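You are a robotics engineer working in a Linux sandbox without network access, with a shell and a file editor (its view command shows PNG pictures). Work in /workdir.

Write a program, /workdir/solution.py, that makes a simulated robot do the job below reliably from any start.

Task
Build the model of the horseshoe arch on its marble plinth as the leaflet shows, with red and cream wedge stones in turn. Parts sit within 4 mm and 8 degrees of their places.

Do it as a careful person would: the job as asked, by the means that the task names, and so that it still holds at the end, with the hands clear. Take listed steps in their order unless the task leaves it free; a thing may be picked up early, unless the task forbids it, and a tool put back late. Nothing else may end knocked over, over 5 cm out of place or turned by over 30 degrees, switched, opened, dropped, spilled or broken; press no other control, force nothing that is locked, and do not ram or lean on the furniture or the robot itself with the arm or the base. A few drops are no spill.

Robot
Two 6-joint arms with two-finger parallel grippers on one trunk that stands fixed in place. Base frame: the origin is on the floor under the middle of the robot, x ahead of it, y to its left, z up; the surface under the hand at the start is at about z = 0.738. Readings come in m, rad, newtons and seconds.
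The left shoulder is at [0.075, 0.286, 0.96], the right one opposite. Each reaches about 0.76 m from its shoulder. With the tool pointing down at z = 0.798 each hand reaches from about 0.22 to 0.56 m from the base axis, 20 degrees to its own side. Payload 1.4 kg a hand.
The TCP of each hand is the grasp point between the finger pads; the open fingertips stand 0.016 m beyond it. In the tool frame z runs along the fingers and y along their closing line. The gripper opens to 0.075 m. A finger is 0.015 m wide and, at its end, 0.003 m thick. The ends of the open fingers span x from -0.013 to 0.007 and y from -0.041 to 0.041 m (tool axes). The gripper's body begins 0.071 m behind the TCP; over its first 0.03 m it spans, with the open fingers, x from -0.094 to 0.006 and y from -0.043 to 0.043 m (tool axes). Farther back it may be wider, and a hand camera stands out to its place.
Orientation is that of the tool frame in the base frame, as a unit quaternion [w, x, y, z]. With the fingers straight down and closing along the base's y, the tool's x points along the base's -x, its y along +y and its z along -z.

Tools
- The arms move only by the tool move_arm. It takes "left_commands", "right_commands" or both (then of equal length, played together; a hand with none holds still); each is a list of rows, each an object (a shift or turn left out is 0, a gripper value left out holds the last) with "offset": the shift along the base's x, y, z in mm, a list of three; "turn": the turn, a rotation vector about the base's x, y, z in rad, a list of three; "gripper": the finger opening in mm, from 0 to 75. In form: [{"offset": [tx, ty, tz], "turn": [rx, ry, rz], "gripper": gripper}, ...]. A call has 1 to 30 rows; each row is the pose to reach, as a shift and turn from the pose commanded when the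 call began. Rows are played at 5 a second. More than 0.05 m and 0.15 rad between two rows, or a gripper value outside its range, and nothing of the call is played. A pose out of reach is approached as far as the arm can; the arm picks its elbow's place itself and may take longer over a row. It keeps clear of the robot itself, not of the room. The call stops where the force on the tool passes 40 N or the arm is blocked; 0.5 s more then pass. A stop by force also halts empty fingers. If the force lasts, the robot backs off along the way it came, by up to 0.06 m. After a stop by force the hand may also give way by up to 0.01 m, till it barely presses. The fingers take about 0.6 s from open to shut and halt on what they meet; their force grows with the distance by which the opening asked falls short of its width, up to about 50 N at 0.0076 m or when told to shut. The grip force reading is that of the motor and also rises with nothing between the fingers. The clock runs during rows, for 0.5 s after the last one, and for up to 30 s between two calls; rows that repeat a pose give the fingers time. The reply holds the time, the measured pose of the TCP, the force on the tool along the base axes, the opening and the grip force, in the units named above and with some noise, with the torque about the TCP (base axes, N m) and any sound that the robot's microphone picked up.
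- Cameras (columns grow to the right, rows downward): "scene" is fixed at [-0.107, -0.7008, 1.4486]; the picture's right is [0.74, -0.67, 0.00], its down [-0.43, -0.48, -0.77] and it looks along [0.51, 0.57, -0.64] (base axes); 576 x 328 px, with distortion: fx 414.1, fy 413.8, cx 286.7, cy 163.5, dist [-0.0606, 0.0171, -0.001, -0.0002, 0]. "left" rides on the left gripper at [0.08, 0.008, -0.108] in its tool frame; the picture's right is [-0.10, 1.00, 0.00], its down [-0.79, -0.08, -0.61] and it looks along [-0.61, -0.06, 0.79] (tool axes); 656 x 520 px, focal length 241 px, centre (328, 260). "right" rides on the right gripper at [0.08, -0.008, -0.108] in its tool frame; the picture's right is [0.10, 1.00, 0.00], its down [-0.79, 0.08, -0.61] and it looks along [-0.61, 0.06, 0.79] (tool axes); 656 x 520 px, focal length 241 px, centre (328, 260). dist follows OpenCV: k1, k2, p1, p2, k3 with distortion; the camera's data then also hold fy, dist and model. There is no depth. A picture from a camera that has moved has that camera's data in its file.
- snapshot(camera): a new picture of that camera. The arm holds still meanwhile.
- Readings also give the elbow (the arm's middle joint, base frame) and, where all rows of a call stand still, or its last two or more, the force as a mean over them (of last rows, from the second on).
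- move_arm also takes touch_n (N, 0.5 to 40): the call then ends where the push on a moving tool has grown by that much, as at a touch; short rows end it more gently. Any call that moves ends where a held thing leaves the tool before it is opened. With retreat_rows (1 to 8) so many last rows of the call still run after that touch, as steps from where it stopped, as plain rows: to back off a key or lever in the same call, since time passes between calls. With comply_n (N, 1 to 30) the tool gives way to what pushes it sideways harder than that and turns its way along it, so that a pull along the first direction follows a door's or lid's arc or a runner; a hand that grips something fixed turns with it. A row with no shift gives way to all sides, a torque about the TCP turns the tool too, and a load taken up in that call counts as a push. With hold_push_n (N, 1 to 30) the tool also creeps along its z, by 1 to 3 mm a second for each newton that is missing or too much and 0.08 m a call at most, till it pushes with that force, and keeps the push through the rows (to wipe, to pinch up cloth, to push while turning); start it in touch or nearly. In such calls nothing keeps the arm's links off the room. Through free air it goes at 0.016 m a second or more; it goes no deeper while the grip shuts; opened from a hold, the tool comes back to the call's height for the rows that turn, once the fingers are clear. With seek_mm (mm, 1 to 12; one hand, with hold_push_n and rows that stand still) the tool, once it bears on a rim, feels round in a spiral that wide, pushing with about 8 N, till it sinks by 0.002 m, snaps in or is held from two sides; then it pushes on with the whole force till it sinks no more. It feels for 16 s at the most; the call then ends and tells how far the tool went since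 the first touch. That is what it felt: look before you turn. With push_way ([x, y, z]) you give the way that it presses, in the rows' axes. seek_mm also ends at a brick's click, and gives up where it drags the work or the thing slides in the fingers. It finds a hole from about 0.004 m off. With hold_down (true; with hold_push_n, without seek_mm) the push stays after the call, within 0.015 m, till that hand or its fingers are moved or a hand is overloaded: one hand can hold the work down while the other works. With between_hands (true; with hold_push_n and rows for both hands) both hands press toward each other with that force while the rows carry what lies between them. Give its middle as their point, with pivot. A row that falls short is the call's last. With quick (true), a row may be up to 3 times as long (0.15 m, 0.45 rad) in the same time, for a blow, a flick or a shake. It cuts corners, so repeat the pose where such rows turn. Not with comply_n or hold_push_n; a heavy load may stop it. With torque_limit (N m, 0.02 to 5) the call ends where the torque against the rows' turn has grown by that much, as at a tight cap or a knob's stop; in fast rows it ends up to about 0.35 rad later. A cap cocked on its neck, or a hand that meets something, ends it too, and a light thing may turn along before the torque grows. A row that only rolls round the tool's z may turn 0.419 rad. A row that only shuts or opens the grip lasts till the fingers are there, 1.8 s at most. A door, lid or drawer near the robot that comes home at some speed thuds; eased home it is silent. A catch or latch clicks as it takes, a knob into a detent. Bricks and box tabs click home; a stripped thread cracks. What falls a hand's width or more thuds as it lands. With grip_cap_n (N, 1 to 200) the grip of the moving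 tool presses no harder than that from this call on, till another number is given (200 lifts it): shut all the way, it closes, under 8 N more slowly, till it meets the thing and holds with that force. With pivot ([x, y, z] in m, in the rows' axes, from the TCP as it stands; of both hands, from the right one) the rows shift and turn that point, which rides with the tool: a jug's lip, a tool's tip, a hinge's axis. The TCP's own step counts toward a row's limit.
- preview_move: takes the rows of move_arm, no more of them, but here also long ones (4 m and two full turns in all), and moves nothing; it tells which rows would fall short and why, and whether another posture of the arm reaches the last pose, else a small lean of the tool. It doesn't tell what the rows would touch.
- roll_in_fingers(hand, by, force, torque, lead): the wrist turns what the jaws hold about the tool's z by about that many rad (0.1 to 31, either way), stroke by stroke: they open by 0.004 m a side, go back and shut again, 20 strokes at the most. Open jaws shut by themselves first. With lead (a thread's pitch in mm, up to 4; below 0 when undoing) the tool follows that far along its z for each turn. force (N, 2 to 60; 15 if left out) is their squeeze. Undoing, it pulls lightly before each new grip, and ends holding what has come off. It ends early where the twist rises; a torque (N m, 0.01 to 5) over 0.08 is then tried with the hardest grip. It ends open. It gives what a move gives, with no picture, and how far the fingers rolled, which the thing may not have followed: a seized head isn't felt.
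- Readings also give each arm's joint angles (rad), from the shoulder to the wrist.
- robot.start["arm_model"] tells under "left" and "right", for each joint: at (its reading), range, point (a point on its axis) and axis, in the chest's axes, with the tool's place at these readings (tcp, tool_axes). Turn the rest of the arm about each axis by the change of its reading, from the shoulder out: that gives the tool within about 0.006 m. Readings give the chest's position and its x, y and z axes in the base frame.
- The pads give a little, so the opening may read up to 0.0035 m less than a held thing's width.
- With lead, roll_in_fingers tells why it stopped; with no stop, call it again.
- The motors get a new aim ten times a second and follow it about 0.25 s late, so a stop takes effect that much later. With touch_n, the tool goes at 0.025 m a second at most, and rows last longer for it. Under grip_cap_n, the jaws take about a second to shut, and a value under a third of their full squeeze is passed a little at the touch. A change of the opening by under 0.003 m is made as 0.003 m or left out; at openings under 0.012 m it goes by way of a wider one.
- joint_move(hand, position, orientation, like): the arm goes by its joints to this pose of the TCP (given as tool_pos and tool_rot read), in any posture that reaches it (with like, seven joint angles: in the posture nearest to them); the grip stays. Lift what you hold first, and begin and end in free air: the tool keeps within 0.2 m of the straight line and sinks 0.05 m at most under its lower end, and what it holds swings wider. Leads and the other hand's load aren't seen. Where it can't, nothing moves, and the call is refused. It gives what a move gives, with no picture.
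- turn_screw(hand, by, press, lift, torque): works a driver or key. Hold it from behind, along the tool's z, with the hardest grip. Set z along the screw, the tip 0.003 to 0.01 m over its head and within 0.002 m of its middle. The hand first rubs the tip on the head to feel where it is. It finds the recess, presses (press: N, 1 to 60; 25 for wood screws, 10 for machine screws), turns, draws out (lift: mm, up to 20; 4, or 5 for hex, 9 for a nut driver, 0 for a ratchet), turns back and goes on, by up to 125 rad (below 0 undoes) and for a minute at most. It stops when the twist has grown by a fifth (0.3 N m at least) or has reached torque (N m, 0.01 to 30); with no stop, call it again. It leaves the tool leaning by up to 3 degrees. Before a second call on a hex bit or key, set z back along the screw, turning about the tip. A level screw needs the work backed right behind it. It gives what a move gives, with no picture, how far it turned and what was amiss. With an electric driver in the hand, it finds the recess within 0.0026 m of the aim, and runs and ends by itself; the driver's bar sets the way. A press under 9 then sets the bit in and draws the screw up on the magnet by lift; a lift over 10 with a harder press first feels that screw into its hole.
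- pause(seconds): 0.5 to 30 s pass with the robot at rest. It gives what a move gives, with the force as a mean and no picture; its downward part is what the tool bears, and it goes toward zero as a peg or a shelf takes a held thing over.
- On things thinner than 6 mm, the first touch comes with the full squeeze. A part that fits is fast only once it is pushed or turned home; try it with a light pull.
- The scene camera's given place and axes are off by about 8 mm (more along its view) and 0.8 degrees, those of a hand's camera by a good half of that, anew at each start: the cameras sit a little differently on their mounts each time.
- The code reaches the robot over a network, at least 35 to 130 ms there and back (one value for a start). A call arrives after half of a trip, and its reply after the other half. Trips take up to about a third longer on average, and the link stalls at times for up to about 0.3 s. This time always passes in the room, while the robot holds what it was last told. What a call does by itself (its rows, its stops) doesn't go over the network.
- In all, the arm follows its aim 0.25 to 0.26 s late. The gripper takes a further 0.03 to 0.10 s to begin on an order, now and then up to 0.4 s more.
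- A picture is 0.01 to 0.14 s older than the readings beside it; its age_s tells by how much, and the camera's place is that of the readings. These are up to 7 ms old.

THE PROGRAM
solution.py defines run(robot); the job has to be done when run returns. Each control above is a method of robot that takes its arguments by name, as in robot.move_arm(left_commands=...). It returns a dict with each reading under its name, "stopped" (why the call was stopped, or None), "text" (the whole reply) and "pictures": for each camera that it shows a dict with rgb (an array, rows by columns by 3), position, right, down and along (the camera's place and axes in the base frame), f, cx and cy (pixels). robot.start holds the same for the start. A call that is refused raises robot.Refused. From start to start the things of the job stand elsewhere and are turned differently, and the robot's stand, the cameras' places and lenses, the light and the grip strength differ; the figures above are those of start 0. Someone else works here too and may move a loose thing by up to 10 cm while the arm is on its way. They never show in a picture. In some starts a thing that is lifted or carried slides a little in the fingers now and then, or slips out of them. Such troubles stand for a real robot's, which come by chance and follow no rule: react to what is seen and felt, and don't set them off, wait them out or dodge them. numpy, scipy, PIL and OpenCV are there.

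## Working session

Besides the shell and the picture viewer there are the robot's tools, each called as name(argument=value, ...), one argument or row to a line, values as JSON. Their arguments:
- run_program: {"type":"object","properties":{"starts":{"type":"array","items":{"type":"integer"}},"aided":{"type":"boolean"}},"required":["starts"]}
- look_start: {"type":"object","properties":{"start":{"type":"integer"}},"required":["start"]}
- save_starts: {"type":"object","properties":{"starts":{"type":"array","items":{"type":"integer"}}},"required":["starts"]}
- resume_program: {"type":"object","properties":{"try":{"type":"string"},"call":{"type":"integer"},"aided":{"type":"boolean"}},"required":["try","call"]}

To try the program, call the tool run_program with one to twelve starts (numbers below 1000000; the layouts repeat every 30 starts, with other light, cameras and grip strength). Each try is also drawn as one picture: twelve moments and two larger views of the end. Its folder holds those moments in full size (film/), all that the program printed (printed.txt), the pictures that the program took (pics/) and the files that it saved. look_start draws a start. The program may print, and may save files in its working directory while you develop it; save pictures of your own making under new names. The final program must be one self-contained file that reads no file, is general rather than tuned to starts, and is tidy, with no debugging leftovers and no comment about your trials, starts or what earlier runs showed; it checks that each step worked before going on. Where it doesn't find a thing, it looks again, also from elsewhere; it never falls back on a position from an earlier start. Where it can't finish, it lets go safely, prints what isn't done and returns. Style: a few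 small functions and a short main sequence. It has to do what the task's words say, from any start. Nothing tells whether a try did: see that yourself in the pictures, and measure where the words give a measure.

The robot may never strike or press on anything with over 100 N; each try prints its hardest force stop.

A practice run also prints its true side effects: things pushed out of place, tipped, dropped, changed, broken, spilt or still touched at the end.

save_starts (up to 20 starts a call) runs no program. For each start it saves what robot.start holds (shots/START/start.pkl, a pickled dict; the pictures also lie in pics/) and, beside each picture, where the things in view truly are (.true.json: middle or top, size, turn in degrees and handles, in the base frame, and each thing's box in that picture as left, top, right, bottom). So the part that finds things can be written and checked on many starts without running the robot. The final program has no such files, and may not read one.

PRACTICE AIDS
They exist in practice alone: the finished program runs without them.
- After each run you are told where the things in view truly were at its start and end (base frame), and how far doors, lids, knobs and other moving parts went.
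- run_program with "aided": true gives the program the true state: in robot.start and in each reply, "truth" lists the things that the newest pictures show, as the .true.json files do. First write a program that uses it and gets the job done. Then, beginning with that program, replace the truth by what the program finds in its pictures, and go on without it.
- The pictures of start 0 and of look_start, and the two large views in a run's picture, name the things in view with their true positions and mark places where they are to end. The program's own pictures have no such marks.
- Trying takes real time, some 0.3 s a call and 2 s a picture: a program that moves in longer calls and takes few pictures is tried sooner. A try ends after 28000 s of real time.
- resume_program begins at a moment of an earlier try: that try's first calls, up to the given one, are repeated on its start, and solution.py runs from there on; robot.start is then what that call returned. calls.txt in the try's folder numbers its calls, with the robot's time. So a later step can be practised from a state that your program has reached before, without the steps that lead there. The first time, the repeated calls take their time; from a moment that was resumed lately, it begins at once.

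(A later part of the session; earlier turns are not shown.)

resume_program(
  try="024_start90",
  call=150,
  aided=true,
)

```text
start 90: the program ran to its end; ended at 540 s after 52 calls; force stops 0; side effects: none; picture: runs/029_start90/film.png
truly, at the start (base frame, m): marble plinth middle [0.526, -0.241, 0.829], turned 88.0 degrees; column foot middle [0.279, -0.046, 0.757], turned -4.0 degrees; column shaft middle [0.348, -0.311, 0.784], turned -164.0 degrees; column capital middle [0.37, -0.027, 0.762], turned 177.0 degrees; springer block middle [0.639, -0.037, 0.767], turned 98.0 degrees; column foot middle [0.608, -0.641, 0.757], turned -87.0 degrees; column shaft middle [0.469, -0.717, 0.784], turned -31.0 degrees; column capital middle [0.458, -0.427, 0.762], turned -112.0 degrees; springer block middle [0.426, -0.569, 0.767], turned -90.0 degrees; tympanum panel middle [0.557, 0.08, 0.794], turned 20.0 degrees; red wedge stone middle [0.294, -0.121, 0.762], turned -70.0 degrees; cream wedge stone middle [0.389, -0.403, 0.762], turned -78.0 degrees; red wedge stone middle [0.532, -0.034, 0.762], turned -64.0 degrees; cream wedge stone middle [0.388, -0.477, 0.762], turned -79.0 degrees; red wedge stone middle [0.412, -0.252, 0.762], turned -58.0 degrees; cream wedge stone middle [0.438, -0.134, 0.762], turned -92.0 degrees
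truly, at the end (base frame, m): marble plinth middle [0.515, -0.242, 0.829], turned 72.0 degrees; column foot middle [0.492, -0.311, 0.779], turned -84.0 degrees; column shaft middle [0.348, -0.311, 0.784], turned -164.0 degrees; column capital middle [0.37, -0.027, 0.762], turned 177.0 degrees; springer block middle [0.639, -0.037, 0.767], turned 98.0 degrees; column foot middle [0.537, -0.174, 0.779], turned 132.0 degrees; column shaft middle [0.469, -0.717, 0.784], turned -31.0 degrees; column capital middle [0.458, -0.427, 0.762], turned -112.0 degrees; springer block middle [0.426, -0.569, 0.767], turned -90.0 degrees; tympanum panel middle [0.557, 0.08, 0.794], turned 20.0 degrees; red wedge stone middle [0.294, -0.121, 0.762], turned -70.0 degrees; cream wedge stone middle [0.389, -0.403, 0.762], turned -78.0 degrees; red wedge stone middle [0.532, -0.034, 0.762], turned -64.0 degrees; cream wedge stone middle [0.388, -0.477, 0.762], turned -79.0 degrees; red wedge stone middle [0.412, -0.252, 0.762], turned -58.0 degrees; cream wedge stone middle [0.438, -0.134, 0.762], turned -92.0 degrees
0 setbacks; calls 202 pics 18 cpu 63 MB 247 real 190; stopped by dev
```

resume_program(
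  try="024_start96",
  call=179,
  aided=true,
)

```text
start 96: the program ran to its end; ended at 632 s after 88 calls; force stops 0; side effects: none; picture: runs/030_start96/film.png
truly, at the start (base frame, m): marble plinth middle [0.479, -0.019, 0.815], turned -100.0 degrees; column foot middle [0.447, 0.36, 0.743], turned 95.0 degrees; column shaft middle [0.499, 0.237, 0.77], turned -129.0 degrees; column capital middle [0.599, 0.031, 0.747], turned 4.0 degrees; springer block middle [0.75, 0.371, 0.753], turned 1.0 degrees; column foot middle [0.51, -0.349, 0.743], turned -5.0 degrees; column shaft middle [0.679, -0.267, 0.77], turned 134.0 degrees; column capital middle [0.613, -0.176, 0.747], turned -88.0 degrees; springer block middle [0.469, -0.533, 0.753], turned 105.0 degrees; tympanum panel middle [0.543, 0.389, 0.779], turned -128.0 degrees; red wedge stone middle [0.37, 0.238, 0.747], turned -129.0 degrees; cream wedge stone middle [0.452, -0.204, 0.747], turned -98.0 degrees; red wedge stone middle [0.643, 0.166, 0.747], turned -89.0 degrees; cream wedge stone middle [0.33, -0.268, 0.747], turned -106.0 degrees; red wedge stone middle [0.35, -0.041, 0.747], turned -81.0 degrees; cream wedge stone middle [0.423, 0.175, 0.747], turned -93.0 degrees
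truly, at the end (base frame, m): marble plinth middle [0.479, -0.019, 0.815], turned -100.0 degrees; column foot middle [0.492, 0.051, 0.765], turned 66.0 degrees; column shaft middle [0.491, 0.052, 0.808], turned -143.0 degrees; column capital middle [0.599, 0.031, 0.747], turned 4.0 degrees; springer block middle [0.75, 0.371, 0.753], turned 1.0 degrees; column foot middle [0.467, -0.09, 0.765], turned 171.0 degrees; column shaft middle [0.466, -0.091, 0.808], turned -39.0 degrees; column capital middle [0.613, -0.176, 0.747], turned -88.0 degrees; springer block middle [0.469, -0.533, 0.753], turned 105.0 degrees; tympanum panel middle [0.543, 0.389, 0.779], turned -128.0 degrees; red wedge stone middle [0.37, 0.238, 0.747], turned -129.0 degrees; cream wedge stone middle [0.452, -0.204, 0.747], turned -98.0 degrees; red wedge stone middle [0.643, 0.166, 0.747], turned -89.0 degrees; cream wedge stone middle [0.33, -0.268, 0.747], turned -106.0 degrees; red wedge stone middle [0.35, -0.041, 0.747], turned -81.0 degrees; cream wedge stone middle [0.423, 0.175, 0.747], turned -93.0 degrees
0 setbacks; calls 267 pics 29 cpu 72 MB 207 real 242; stopped by dev
```

```bash
cd /workdir/dev; for r in 028_start100 029_start90 030_start96; do echo == $r; grep -v "pic[0-9]" ../runs/$r/log.txt | cut -c1-150 | head -50; done
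```

```text
== 028_start100
 165   382    1  == advance
 165   382    1  inspect [] 
 165   382    1    arch
 165   382    1  plan_transfer [left right] [foot[740. 343.]] [seat1] 
 165   382    5   -> [[St(foot [740. 343. 738.]) St(foot [512. 131. 760.])] [172]]
 165   382    5  pick St(foot [740. 343. 738.]) 172 left tilt 48 grip [0.  0.  9.8] w38 cost 5.5 q [ -1.  80.  37.  13. 101.  12.]
 170   401    7   !! SETBACK the hand does not get to its place
 170   401    7  PRINT Setback: the hand does not get to its place
 170   401    7  == advance
 170   401    7  plan_transfer [left right] [foot[740. 343.]] [seat1] 
 170   401    7   -> [[] []]
 170   401    7  free foot[740. 343.] 
 170   401    7   make_room foot[740. 343.] 
 170   401    7    blockers [left right] foot[740. 343.] 
 170   401    7     -> [tympanum[616. 396.]]
 170   401    7    set_aside tympanum[616. 396.] 3 
 170   401    7     plan_transfer [left right] [tympanum[616. 396.]] [] 
 170   401    7      -> [[St(tympanum [616. 396. 738.]) St(tympanum [423. -67. 738.])] [51]]
 170   401    7     pick St(tympanum [616. 396. 738.]) 51 left tilt 54 grip [ 0.  0. 58.] w37 cost 2.3 q [  2.  65.  54.  37. 141.  65.]
 180   422    9     plan_transfer [left right] [tympanum[615. 395.]] [] 
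 180   422   10      -> [[St(tympanum [615. 395. 773.]) St(tympanum [423. -67. 738.])] [180]]
 180   422   10     place St(tympanum [423. -67. 738.]) 180 left tilt 54 grip [-0.3  0.  57.9] w37 cost 3.5 q [ 35.  41. 101.  -3.  48. -39.]
 188   441   13     -> True
 188   441   13    -> True
 188   441   13   -> True
 188   441   13  == advance
 188   441   13  plan_transfer [left right] [foot[740. 342.]] [seat1] 
 188   441   14   -> [[St(foot [740. 342. 738.]) St(foot [512. 129. 760.])] [172]]
 188   441   14  pick St(foot [740. 342. 738.]) 172 left tilt 48 grip [0.  0.  9.8] w38 cost 4.7 q [-3. 79. 39. 11. 88. -1.]
 196   465   17   !! SETBACK the hand does not get to its place
 196   465   17  PRINT Setback: the hand does not get to its place
 196   465   17  == advance
 196   465   17  plan_transfer [left right] [foot[740. 342.]] [seat1] 
 196   465   20   -> [[St(foot [741. 342. 738.]) St(foot [512. 129. 760.])] [232]]
 196   465   20  pick St(foot [741. 342. 738.]) 232 left tilt 50 grip [-5.   0.   9.8] w38 cost 8.6 q [-4. 79. 38.  9. 87. -1.]
 208   489   21  == advance
 208   489   21  plan_transfer [left right] [foot[739. 342.]] [seat1] 
 208   489   22   -> [[St(foot [739. 342. 770.]) St(foot [512. 129. 760.])] [360]]
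 208   489   22  place St(foot [512. 129. 760.]) 360 left tilt 49 grip [ 2.1  3.8 12.3] w37 cost 3.9 q [ 19.  34. 123. -29.  84.  -4.]
 214   504   24   advance_to left [  0.   0. 130.] [   0.    0. 1000.] 0.0035 
 218   511   25    -> False
 220   515   26   advance_to left [  0.   0. 130.] [   0.    0. 1000.] 0.0035 
 224   522   26    -> False
 226   527   27   advance_to left [  1.   0. 130.] [   0.    0. 1000.] 0.0035 
 230   534   27    !! SETBACK the column foot slid in the fingers
 232   537   27  PRINT Setback: the column foot slid in the fingers
 232   537   27  == advance
 232   537   27  plan_transfer [left right] [foot[511. 129.]] [seat1] 
 232   537   28   -> [[St(foot [509. 130. 910.]) St(foot [512. 129. 760.])] [360]]
 232   537   28  place St(foot [512. 129. 760.]) 360 left tilt 64 grip [-1.5  5.7 12. ] w37 cost 4.1 q [ 35.  41. 124. -39. 135.  32.]
== 029_start90
 150   388    1  == advance
 150   388    1  plan_transfer [left right] [foot[466. -45.]] [seat1] 
 150   388   28   -> [[St(foot [466. -45. 754.]) St(foot [435.  31. 758.]) St(foot [ 545. -160.  760.])] [682 408]]
 150   388   28  pick St(foot [466. -45. 754.]) 682 right tilt 48 grip [ 5.  -8.7  4. ] w38 cost 4.8 q [ 22.  37. 122. -20.  62. -24.]
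 158   431   29  == advance
 158   431   29  plan_transfer [left right] [foot[467. -44.]] [seat1] 
 158   431   44   -> [[St(foot [467. -44. 794.]) St(foot [447.  19. 758.]) St(foot [ 545. -160.  760.])] [721 409]]
 158   431   44  place St(foot [447.  19. 758.]) 721 right tilt 42 grip [-10.4  -0.    5. ] w37 cost 4.4 q [ 56.  59.  80.  39. 130. -91.]
 165   463   49   find_plinth 
 165   463   55  == advance
 165   463   55  plan_transfer [left right] [foot[454.  15.]] [seat1] 
 165   463   57   -> [[St(foot [447.  19. 758.]) St(foot [ 545. -160.  760.])] [408]]
 165   463   57  pick St(foot [447.  19. 758.]) 408 right tilt 23 grip [-0.   0.   7.5] w38 cost 1.8 q [25. 64. 59. 55. 65. 58.]
 174   490   58  == advance
 174   490   58  plan_transfer [left right] [foot[453.  15.]] [seat1] 
 174   490   59   -> [[St(foot [446.  19. 794.]) St(foot [ 545. -160.  760.])] [721]]
 174   490   59  place St(foot [ 545. -160.  760.]) 721 right tilt 73 grip [-0.2  0.   7.2] w38 cost 5.1 q [ 22.  47. 133. -70. 112.  11.]
 180   504   60   advance_to right [  0.   0. 130.] [   0.    0. 1000.] 0.0035 
 184   510   61    -> False
 186   514   61   advance_to right [  0.   0. 130.] [   0.    0. 1000.] 0.0035 
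 188   518   61    -> True
 188   518   61   advance_to right [ 0.  0. 48.] [   0.    0. 1000.] 0.004 
 195   530   62    -> True
 200   537   62   inspect [foot[ 545. -160.]] [right] 
 200   537   62    look_at [ 545. -160.  768.] [right] [ 285. -157. 1008.] 
 202   540   63     arch s1[0.,-0.1,-0.3]0m76
 202   540   63  == advance
 202   540   63  END seat 0 foot [ 0.5 -0.6  0.2] 0.1
 202   540   63  END seat 1 foot [ 0.  -0.1 -0.3] 0.0
== 030_start96
 179   396    1  == advance
 179   396    1  look_at [ 328. -417.  763.] 
 182   401    3  look_at [328. 343. 763.] 
 185   407    9  look_at [ 608. -437.  763.] 
 188   417   10  look_at [608. 363. 763.] 
 191   425   12  look_at [268. -37. 763.] 
 193   430   20  look_at [578. -37. 763.] 
 196   447   25  look_at [ 458. -657.  763.] 
 198   455   27  look_at [458. 583. 763.] 
 201   461   28  look_at [458. -37. 938.] 
 203   466   31  look_at [ 328. -417.  763.] 
 206   475   37  look_at [328. 343. 763.] 
 209   486   40  look_at [ 608. -437.  763.] 
 212   496   43  look_at [608. 363. 763.] 
 215   504   46  look_at [268. -37. 763.] 
 218   514   48   forget cream[197. -36.] 
 218   514   53  look_at [578. -37. 763.] 
 221   529   56  look_at [632. -69. 750.] 
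 224   540   57  inspect [] 
 224   540   57    arch
 224   540   57  plan_transfer [left right] [shaft[632. -70.]] [seat2] 
 224   540   59   -> [[St(shaft [ 635. -105.  750.]) St(shaft [ 425. -443.  750.]) St(shaft [ 442. -107.  776.])] [555 350]]
 224   540   59  pick St(shaft [ 635. -105.  750.]) 555 right tilt 30 grip [-5.4  3.1  4. ] w24 cost 6.3 q [ 18.  71.  51.  30.  93. 100.]
 232   561   63  == advance
 232   561   63  plan_transfer [left right] [shaft[630. -70.]] [seat2] 
 232   561   64   -> [[St(shaft [ 633. -105.  779.]) St(shaft [ 425. -443.  750.]) St(shaft [ 442. -107.  776.])] [601 351]]
 232   561   64  place St(shaft [ 425. -443.  750.]) 601 right tilt 15 grip [-7.7  2.2  5. ] w22 cost 4.1 q [-26.  42. 103.  24.  81.  63.]
 239   575   68  == advance
 239   575   68  plan_transfer [left right] [shaft[ 425. -408.]] [seat2] 
 239   575   69   -> [[St(shaft [ 425. -443.  750.]) St(shaft [ 442. -107.  776.])] [350]]
 239   575   69  pick St(shaft [ 425. -443.  750.]) 350 right tilt 30 grip [ 0.  0. 53.] w24 cost 1.7 q [  7.  52.  97.  36. 118. -85.]
 247   596   69  == advance
 247   596   69  plan_transfer [left right] [shaft[ 423. -408.]] [seat2] 
 247   596   69   -> [[St(shaft [ 423. -443.  786.]) St(shaft [ 442. -107.  776.])] [601]]
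 247   596   69  place St(shaft [ 442. -107.  776.]) 601 right tilt 60 grip [ 0.3 -0.1 53.2] w24 cost 3.5 q [ 17.  26. 133. -33.  60. -17.]
 251   606   71   advance_to right [  0.   0. 114.] [   0.    0. 1000.] 0.0035 
 253   610   71    -> True
 253   610   71   advance_to right [0. 0. 1.] [   0.    0. 1000.] 0.004 
 262   624   71    -> True
 267   632   72  == advance
 267   632   72  END seat 0 foot [-0.4 -0.1  0.2] 0.2
 267   632   72  END seat 1 foot [-0.   0.5  0.1] 0.2
 267   632   72  END seat 2 shaft [ 0.1 -0.2 -0.4] 0.1
 267   632   72  END seat 3 shaft [-0.4 -0.5 -0.2] 0.1
```

resume_program(
  try="024_start92",
  call=476,
  aided=true,
)

```text
start 92: the program ran to its end; ended at 1106 s after 34 calls; force stops 0; side effects: none; picture: runs/031_start92/film.png
truly, at the start (base frame, m): marble plinth middle [0.524, 0.047, 0.818], turned -125.0 degrees; column foot middle [0.528, 0.404, 0.746], turned 124.0 degrees; column shaft middle [0.435, 0.453, 0.773], turned -6.0 degrees; column capital middle [0.703, 0.401, 0.75], turned -175.0 degrees; springer block middle [0.488, 0.231, 0.756], turned -147.0 degrees; column foot middle [0.387, -0.338, 0.746], turned 179.0 degrees; column shaft middle [0.622, -0.165, 0.773], turned 109.0 degrees; column capital middle [0.636, -0.226, 0.75], turned 171.0 degrees; springer block middle [0.487, -0.139, 0.756], turned 59.0 degrees; tympanum panel middle [0.432, 0.538, 0.782], turned -159.0 degrees; red wedge stone middle [0.359, 0.217, 0.751], turned -110.0 degrees; cream wedge stone middle [0.396, -0.14, 0.751], turned -82.0 degrees; red wedge stone middle [0.629, 0.322, 0.751], turned -123.0 degrees; cream wedge stone middle [0.426, -0.248, 0.751], turned -110.0 degrees; red wedge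 stone middle [0.336, 0.019, 0.751], turned -74.0 degrees; cream wedge stone middle [0.455, 0.315, 0.751], turned -107.0 degrees
truly, at the end (base frame, m): marble plinth middle [0.488, 0.066, 0.818], turned -143.0 degrees; column foot middle [0.546, 0.11, 0.768], turned 79.0 degrees; column shaft middle [0.431, 0.022, 0.811], turned -59.0 degrees; column capital middle [0.546, 0.11, 0.858], turned 149.0 degrees; springer block middle [0.434, 0.025, 0.888], turned -143.0 degrees; column foot middle [0.431, 0.022, 0.768], turned 84.0 degrees; column shaft middle [0.546, 0.109, 0.811], turned 115.0 degrees; column capital middle [0.43, 0.022, 0.858], turned -155.0 degrees; springer block middle [0.542, 0.107, 0.888], turned 37.0 degrees; tympanum panel middle [0.488, 0.067, 0.923], turned -143.0 degrees; red wedge stone middle [0.549, 0.115, 0.919], turned -139.0 degrees; cream wedge stone middle [0.437, 0.028, 0.943], turned -143.0 degrees; red wedge stone middle [0.629, 0.322, 0.751], turned -123.0 degrees; cream wedge stone middle [0.422, -0.249, 0.751], turned -108.0 degrees; red wedge stone middle [0.336, 0.019, 0.751], turned -74.0 degrees; cream wedge stone middle [0.542, 0.108, 0.942], turned -140.0 degrees
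0 setbacks; calls 510 pics 13 cpu 39 MB 182 real 932; Not in place: red wedge stone, cream wedge stone, red wedge stone, red wedge stone, cream wedge stone, cream wedge stone, red wedge stone
```

resume_program(
  try="024_start94",
  call=358,
  aided=true,
)

```text
start 94: the program ran to its end; ended at 832 s after 39 calls; force stops 0; side effects: none; picture: runs/032_start94/film.png
truly, at the start (base frame, m): marble plinth middle [0.551, 0.004, 0.812], turned -92.0 degrees; column foot middle [0.516, 0.494, 0.74], turned -80.0 degrees; column shaft middle [0.362, 0.273, 0.767], turned 56.0 degrees; column capital middle [0.553, 0.28, 0.744], turned -128.0 degrees; springer block middle [0.593, 0.453, 0.75], turned 34.0 degrees; column foot middle [0.552, -0.191, 0.74], turned 99.0 degrees; column shaft middle [0.608, -0.39, 0.767], turned -106.0 degrees; column capital middle [0.575, -0.29, 0.744], turned -58.0 degrees; springer block middle [0.591, -0.477, 0.75], turned 55.0 degrees; tympanum panel middle [0.447, 0.312, 0.776], turned 115.0 degrees; red wedge stone middle [0.397, 0.153, 0.744], turned -102.0 degrees; cream wedge stone middle [0.466, -0.211, 0.744], turned -109.0 degrees; red wedge stone middle [0.557, 0.188, 0.744], turned -79.0 degrees; cream wedge stone middle [0.381, -0.289, 0.744], turned -104.0 degrees; red wedge stone middle [0.412, -0.05, 0.744], turned -83.0 degrees; cream wedge stone middle [0.458, 0.175, 0.744], turned -95.0 degrees
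truly, at the end (base frame, m): marble plinth middle [0.515, 0.002, 0.812], turned -93.0 degrees; column foot middle [0.518, 0.073, 0.762], turned -116.0 degrees; column shaft middle [0.517, 0.074, 0.805], turned 95.0 degrees; column capital middle [0.518, 0.074, 0.852], turned -175.0 degrees; springer block middle [0.511, -0.066, 0.882], turned -93.0 degrees; column foot middle [0.512, -0.07, 0.762], turned 98.0 degrees; column shaft middle [0.511, -0.07, 0.805], turned -63.0 degrees; column capital middle [0.511, -0.071, 0.852], turned -43.0 degrees; springer block middle [0.517, 0.069, 0.882], turned 87.0 degrees; tympanum panel middle [0.385, 0.084, 0.75], turned 145.0 degrees; red wedge stone middle [0.395, 0.162, 0.744], turned -110.0 degrees; cream wedge stone middle [0.466, -0.211, 0.744], turned -109.0 degrees; red wedge stone middle [0.557, 0.188, 0.744], turned -79.0 degrees; cream wedge stone middle [0.381, -0.289, 0.744], turned -104.0 degrees; red wedge stone middle [0.412, -0.05, 0.744], turned -83.0 degrees; cream wedge stone middle [0.458, 0.175, 0.744], turned -95.0 degrees
9 setbacks; calls 397 pics 5 cpu 12 MB 282 real 571; Not in place: tympanum panel, red wedge stone, red wedge stone, cream wedge stone, cream wedge stone, red wedge stone, red wedge stone, cream wedge stone, cream wedge stone, red wedge stone
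```

resume_program(
  try="024_start97",
  call=270,
  aided=true,
)

```text
start 97: the program ran to its end; ended at 581 s after 18 calls; force stops 0; side effects: arch wedge8 is still touched; picture: runs/033_start97/film.png
truly, at the start (base frame, m): marble plinth middle [0.474, 0.026, 0.821], turned -96.0 degrees; column foot middle [0.446, 0.279, 0.749], turned -150.0 degrees; column shaft middle [0.532, 0.213, 0.776], turned -132.0 degrees; column capital middle [0.424, 0.381, 0.754], turned 118.0 degrees; springer block middle [0.65, 0.408, 0.759], turned 107.0 degrees; column foot middle [0.424, -0.337, 0.749], turned -118.0 degrees; column shaft middle [0.532, -0.158, 0.776], turned 53.0 degrees; column capital middle [0.481, -0.222, 0.754], turned -177.0 degrees; springer block middle [0.353, -0.37, 0.759], turned 127.0 degrees; tympanum panel middle [0.319, 0.313, 0.786], turned -80.0 degrees; red wedge stone middle [0.31, 0.158, 0.754], turned -67.0 degrees; cream wedge stone middle [0.415, -0.164, 0.754], turned -99.0 degrees; red wedge stone middle [0.569, 0.28, 0.754], turned -102.0 degrees; cream wedge stone middle [0.405, -0.249, 0.754], turned -123.0 degrees; red wedge stone middle [0.479, -0.156, 0.754], turned -68.0 degrees; cream wedge stone middle [0.396, 0.198, 0.754], turned -82.0 degrees
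truly, at the end (base frame, m): marble plinth middle [0.474, 0.026, 0.821], turned -96.0 degrees; column foot middle [0.481, 0.097, 0.771], turned -20.0 degrees; column shaft middle [0.481, 0.098, 0.815], turned -145.0 degrees; column capital middle [0.482, 0.097, 0.862], turned 81.0 degrees; springer block middle [0.481, 0.094, 0.892], turned 84.0 degrees; column foot middle [0.465, -0.046, 0.771], turned 117.0 degrees; column shaft middle [0.465, -0.045, 0.815], turned 53.0 degrees; column capital middle [0.466, -0.045, 0.862], turned -168.0 degrees; springer block middle [0.466, -0.041, 0.891], turned -96.0 degrees; tympanum panel middle [0.473, 0.026, 0.926], turned -96.0 degrees; red wedge stone middle [0.31, 0.158, 0.754], turned -67.0 degrees; cream wedge stone middle [0.415, -0.164, 0.754], turned -99.0 degrees; red wedge stone middle [0.569, 0.28, 0.754], turned -102.0 degrees; cream wedge stone middle [0.405, -0.249, 0.754], turned -123.0 degrees; red wedge stone middle [0.479, -0.156, 0.754], turned -68.0 degrees; cream wedge stone middle [0.396, 0.198, 0.754], turned -82.0 degrees
0 setbacks; calls 288 pics 6 cpu 8 MB 164 real 445; stopped by dev
```

resume_program(
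  try="024_start102",
  call=467,
  aided=true,
)

```text
start 102: the program ran to its end; ended at 1311 s after 116 calls; force stops 0; side effects: none; picture: runs/034_start102/film.png
truly, at the start (base frame, m): marble plinth middle [0.484, 0.04, 0.815], turned -85.0 degrees; column foot middle [0.367, 0.325, 0.743], turned 50.0 degrees; column shaft middle [0.488, 0.259, 0.77], turned -43.0 degrees; column capital middle [0.528, 0.338, 0.747], turned -137.0 degrees; springer block middle [0.654, 0.36, 0.753], turned -40.0 degrees; column foot middle [0.434, -0.343, 0.743], turned -101.0 degrees; column shaft middle [0.596, -0.113, 0.77], turned 47.0 degrees; column capital middle [0.511, -0.171, 0.747], turned 88.0 degrees; springer block middle [0.65, -0.306, 0.753], turned 42.0 degrees; tympanum panel middle [0.448, 0.424, 0.78], turned -97.0 degrees; red wedge stone middle [0.381, 0.226, 0.748], turned -72.0 degrees; cream wedge stone middle [0.432, -0.151, 0.748], turned -91.0 degrees; red wedge stone middle [0.629, 0.241, 0.748], turned -70.0 degrees; cream wedge stone middle [0.418, -0.27, 0.748], turned -67.0 degrees; red wedge stone middle [0.379, -0.071, 0.748], turned -76.0 degrees; cream wedge stone middle [0.439, 0.229, 0.748], turned -91.0 degrees
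truly, at the end (base frame, m): marble plinth middle [0.484, 0.04, 0.815], turned -85.0 degrees; column foot middle [0.479, 0.112, 0.765], turned 23.0 degrees; column shaft middle [0.478, 0.112, 0.808], turned -68.0 degrees; column capital middle [0.479, 0.111, 0.855], turned -168.0 degrees; springer block middle [0.49, -0.028, 0.885], turned -86.0 degrees; column foot middle [0.49, -0.032, 0.765], turned -83.0 degrees; column shaft middle [0.49, -0.032, 0.808], turned 67.0 degrees; column capital middle [0.49, -0.032, 0.855], turned 124.0 degrees; springer block middle [0.478, 0.108, 0.885], turned 95.0 degrees; tympanum panel middle [0.483, 0.041, 0.92], turned 95.0 degrees; red wedge stone middle [0.477, 0.114, 0.916], turned -85.0 degrees; cream wedge stone middle [0.432, -0.151, 0.748], turned -91.0 degrees; red wedge stone middle [0.629, 0.241, 0.748], turned -70.0 degrees; cream wedge stone middle [0.489, -0.023, 0.939], turned -85.0 degrees; red wedge stone middle [0.489, -0.035, 0.916], turned -85.0 degrees; cream wedge stone middle [0.478, 0.104, 0.94], turned -85.0 degrees
1 setbacks; calls 583 pics 42 cpu 106 MB 293 real 1263; stopped by dev
```

resume_program(
  try="024_start103",
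  call=620,
  aided=true,
)

```text
start 103: the program ran to its end; ended at 1614 s after 55 calls; force stops 0; side effects: arch wedge1 was dropped, not set down; arch wedge4 was dropped, not set down; arch shaft1 was dropped, not set down; arch springer0 was dropped, not set down; arch wedge5 was dropped, not set down; picture: runs/035_start103/film.png
truly, at the start (base frame, m): marble plinth middle [0.517, -0.072, 0.813], turned -85.0 degrees; column foot middle [0.638, 0.109, 0.741], turned -142.0 degrees; column shaft middle [0.546, 0.121, 0.768], turned 10.0 degrees; column capital middle [0.576, 0.301, 0.745], turned 172.0 degrees; springer block middle [0.65, 0.348, 0.751], turned 144.0 degrees; column foot middle [0.55, -0.258, 0.741], turned 20.0 degrees; column shaft middle [0.417, -0.418, 0.768], turned 126.0 degrees; column capital middle [0.65, -0.249, 0.745], turned 33.0 degrees; springer block middle [0.546, -0.45, 0.751], turned 109.0 degrees; tympanum panel middle [0.368, 0.309, 0.777], turned -146.0 degrees; red wedge stone middle [0.38, 0.123, 0.745], turned -60.0 degrees; cream wedge stone middle [0.499, -0.325, 0.745], turned -103.0 degrees; red wedge stone middle [0.587, 0.215, 0.745], turned -56.0 degrees; cream wedge stone middle [0.472, -0.249, 0.745], turned -59.0 degrees; red wedge stone middle [0.405, -0.156, 0.745], turned -57.0 degrees; cream wedge stone middle [0.491, 0.142, 0.745], turned -78.0 degrees
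truly, at the end (base frame, m): marble plinth middle [0.498, -0.075, 0.813], turned -90.0 degrees; column foot middle [0.499, -0.003, 0.763], turned 151.0 degrees; column shaft middle [0.498, -0.003, 0.806], turned -20.0 degrees; column capital middle [0.499, -0.003, 0.853], turned 123.0 degrees; springer block middle [0.498, -0.007, 0.883], turned 89.0 degrees; column foot middle [0.497, -0.147, 0.763], turned -112.0 degrees; column shaft middle [0.498, -0.147, 0.806], turned 180.0 degrees; column capital middle [0.497, -0.147, 0.853], turned 30.0 degrees; springer block middle [0.497, -0.143, 0.883], turned -90.0 degrees; tympanum panel middle [0.497, -0.076, 0.917], turned 90.0 degrees; red wedge stone middle [0.497, -0.003, 0.913], turned -90.0 degrees; cream wedge stone middle [0.498, -0.101, 0.97], turned -91.0 degrees; red wedge stone middle [0.497, -0.124, 0.957], turned 90.0 degrees; cream wedge stone middle [0.497, -0.012, 0.937], turned 90.0 degrees; red wedge stone middle [0.42, -0.18, 0.748], turned 3.0 degrees; cream wedge stone middle [0.497, -0.05, 0.97], turned 90.0 degrees
3 setbacks; calls 675 pics 20 cpu 36 MB 217 real 1338; stopped by dev
```

resume_program(
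  try="023_start62",
  call=664,
  aided=true,
)

```text
start 62: the program ran to its end; ended at 1654 s after 46 calls; force stops 0; side effects: none; picture: runs/036_start62/film.png
truly, at the start (base frame, m): marble plinth middle [0.524, 0.047, 0.816], turned -125.0 degrees; column foot middle [0.528, 0.404, 0.744], turned 124.0 degrees; column shaft middle [0.435, 0.453, 0.771], turned -6.0 degrees; column capital middle [0.703, 0.401, 0.748], turned -175.0 degrees; springer block middle [0.488, 0.231, 0.754], turned -147.0 degrees; column foot middle [0.387, -0.338, 0.744], turned 179.0 degrees; column shaft middle [0.622, -0.165, 0.771], turned 109.0 degrees; column capital middle [0.636, -0.225, 0.748], turned 172.0 degrees; springer block middle [0.487, -0.139, 0.754], turned 59.0 degrees; tympanum panel middle [0.432, 0.538, 0.781], turned -159.0 degrees; red wedge stone middle [0.358, 0.217, 0.749], turned -110.0 degrees; cream wedge stone middle [0.396, -0.14, 0.749], turned -82.0 degrees; red wedge stone middle [0.629, 0.322, 0.749], turned -123.0 degrees; cream wedge stone middle [0.426, -0.248, 0.749], turned -110.0 degrees; red wedge stone middle [0.336, 0.019, 0.749], turned -74.0 degrees; cream wedge stone middle [0.455, 0.315, 0.749], turned -107.0 degrees
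truly, at the end (base frame, m): marble plinth middle [0.508, 0.096, 0.816], turned -145.0 degrees; column foot middle [0.567, 0.137, 0.766], turned -50.0 degrees; column shaft middle [0.449, 0.054, 0.809], turned -63.0 degrees; column capital middle [0.567, 0.137, 0.856], turned 128.0 degrees; springer block middle [0.452, 0.057, 0.886], turned -145.0 degrees; column foot middle [0.449, 0.054, 0.766], turned 78.0 degrees; column shaft middle [0.566, 0.137, 0.809], turned 79.0 degrees; column capital middle [0.448, 0.054, 0.856], turned -139.0 degrees; springer block middle [0.563, 0.135, 0.886], turned 35.0 degrees; tympanum panel middle [0.507, 0.096, 0.921], turned -145.0 degrees; red wedge stone middle [0.447, 0.054, 0.917], turned 35.0 degrees; cream wedge stone middle [0.659, 0.101, 0.749], turned 11.0 degrees; cream wedge stone middle [0.455, 0.059, 0.941], turned -145.0 degrees; red wedge stone middle [0.567, 0.138, 0.917], turned 35.0 degrees; cream wedge stone middle [0.559, 0.133, 0.941], turned -145.0 degrees; red wedge stone middle [0.469, 0.069, 0.961], turned 35.0 degrees
3 setbacks; calls 710 pics 15 cpu 53 MB 291 real 1534; Not in place: cream wedge stone, red wedge stone
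```

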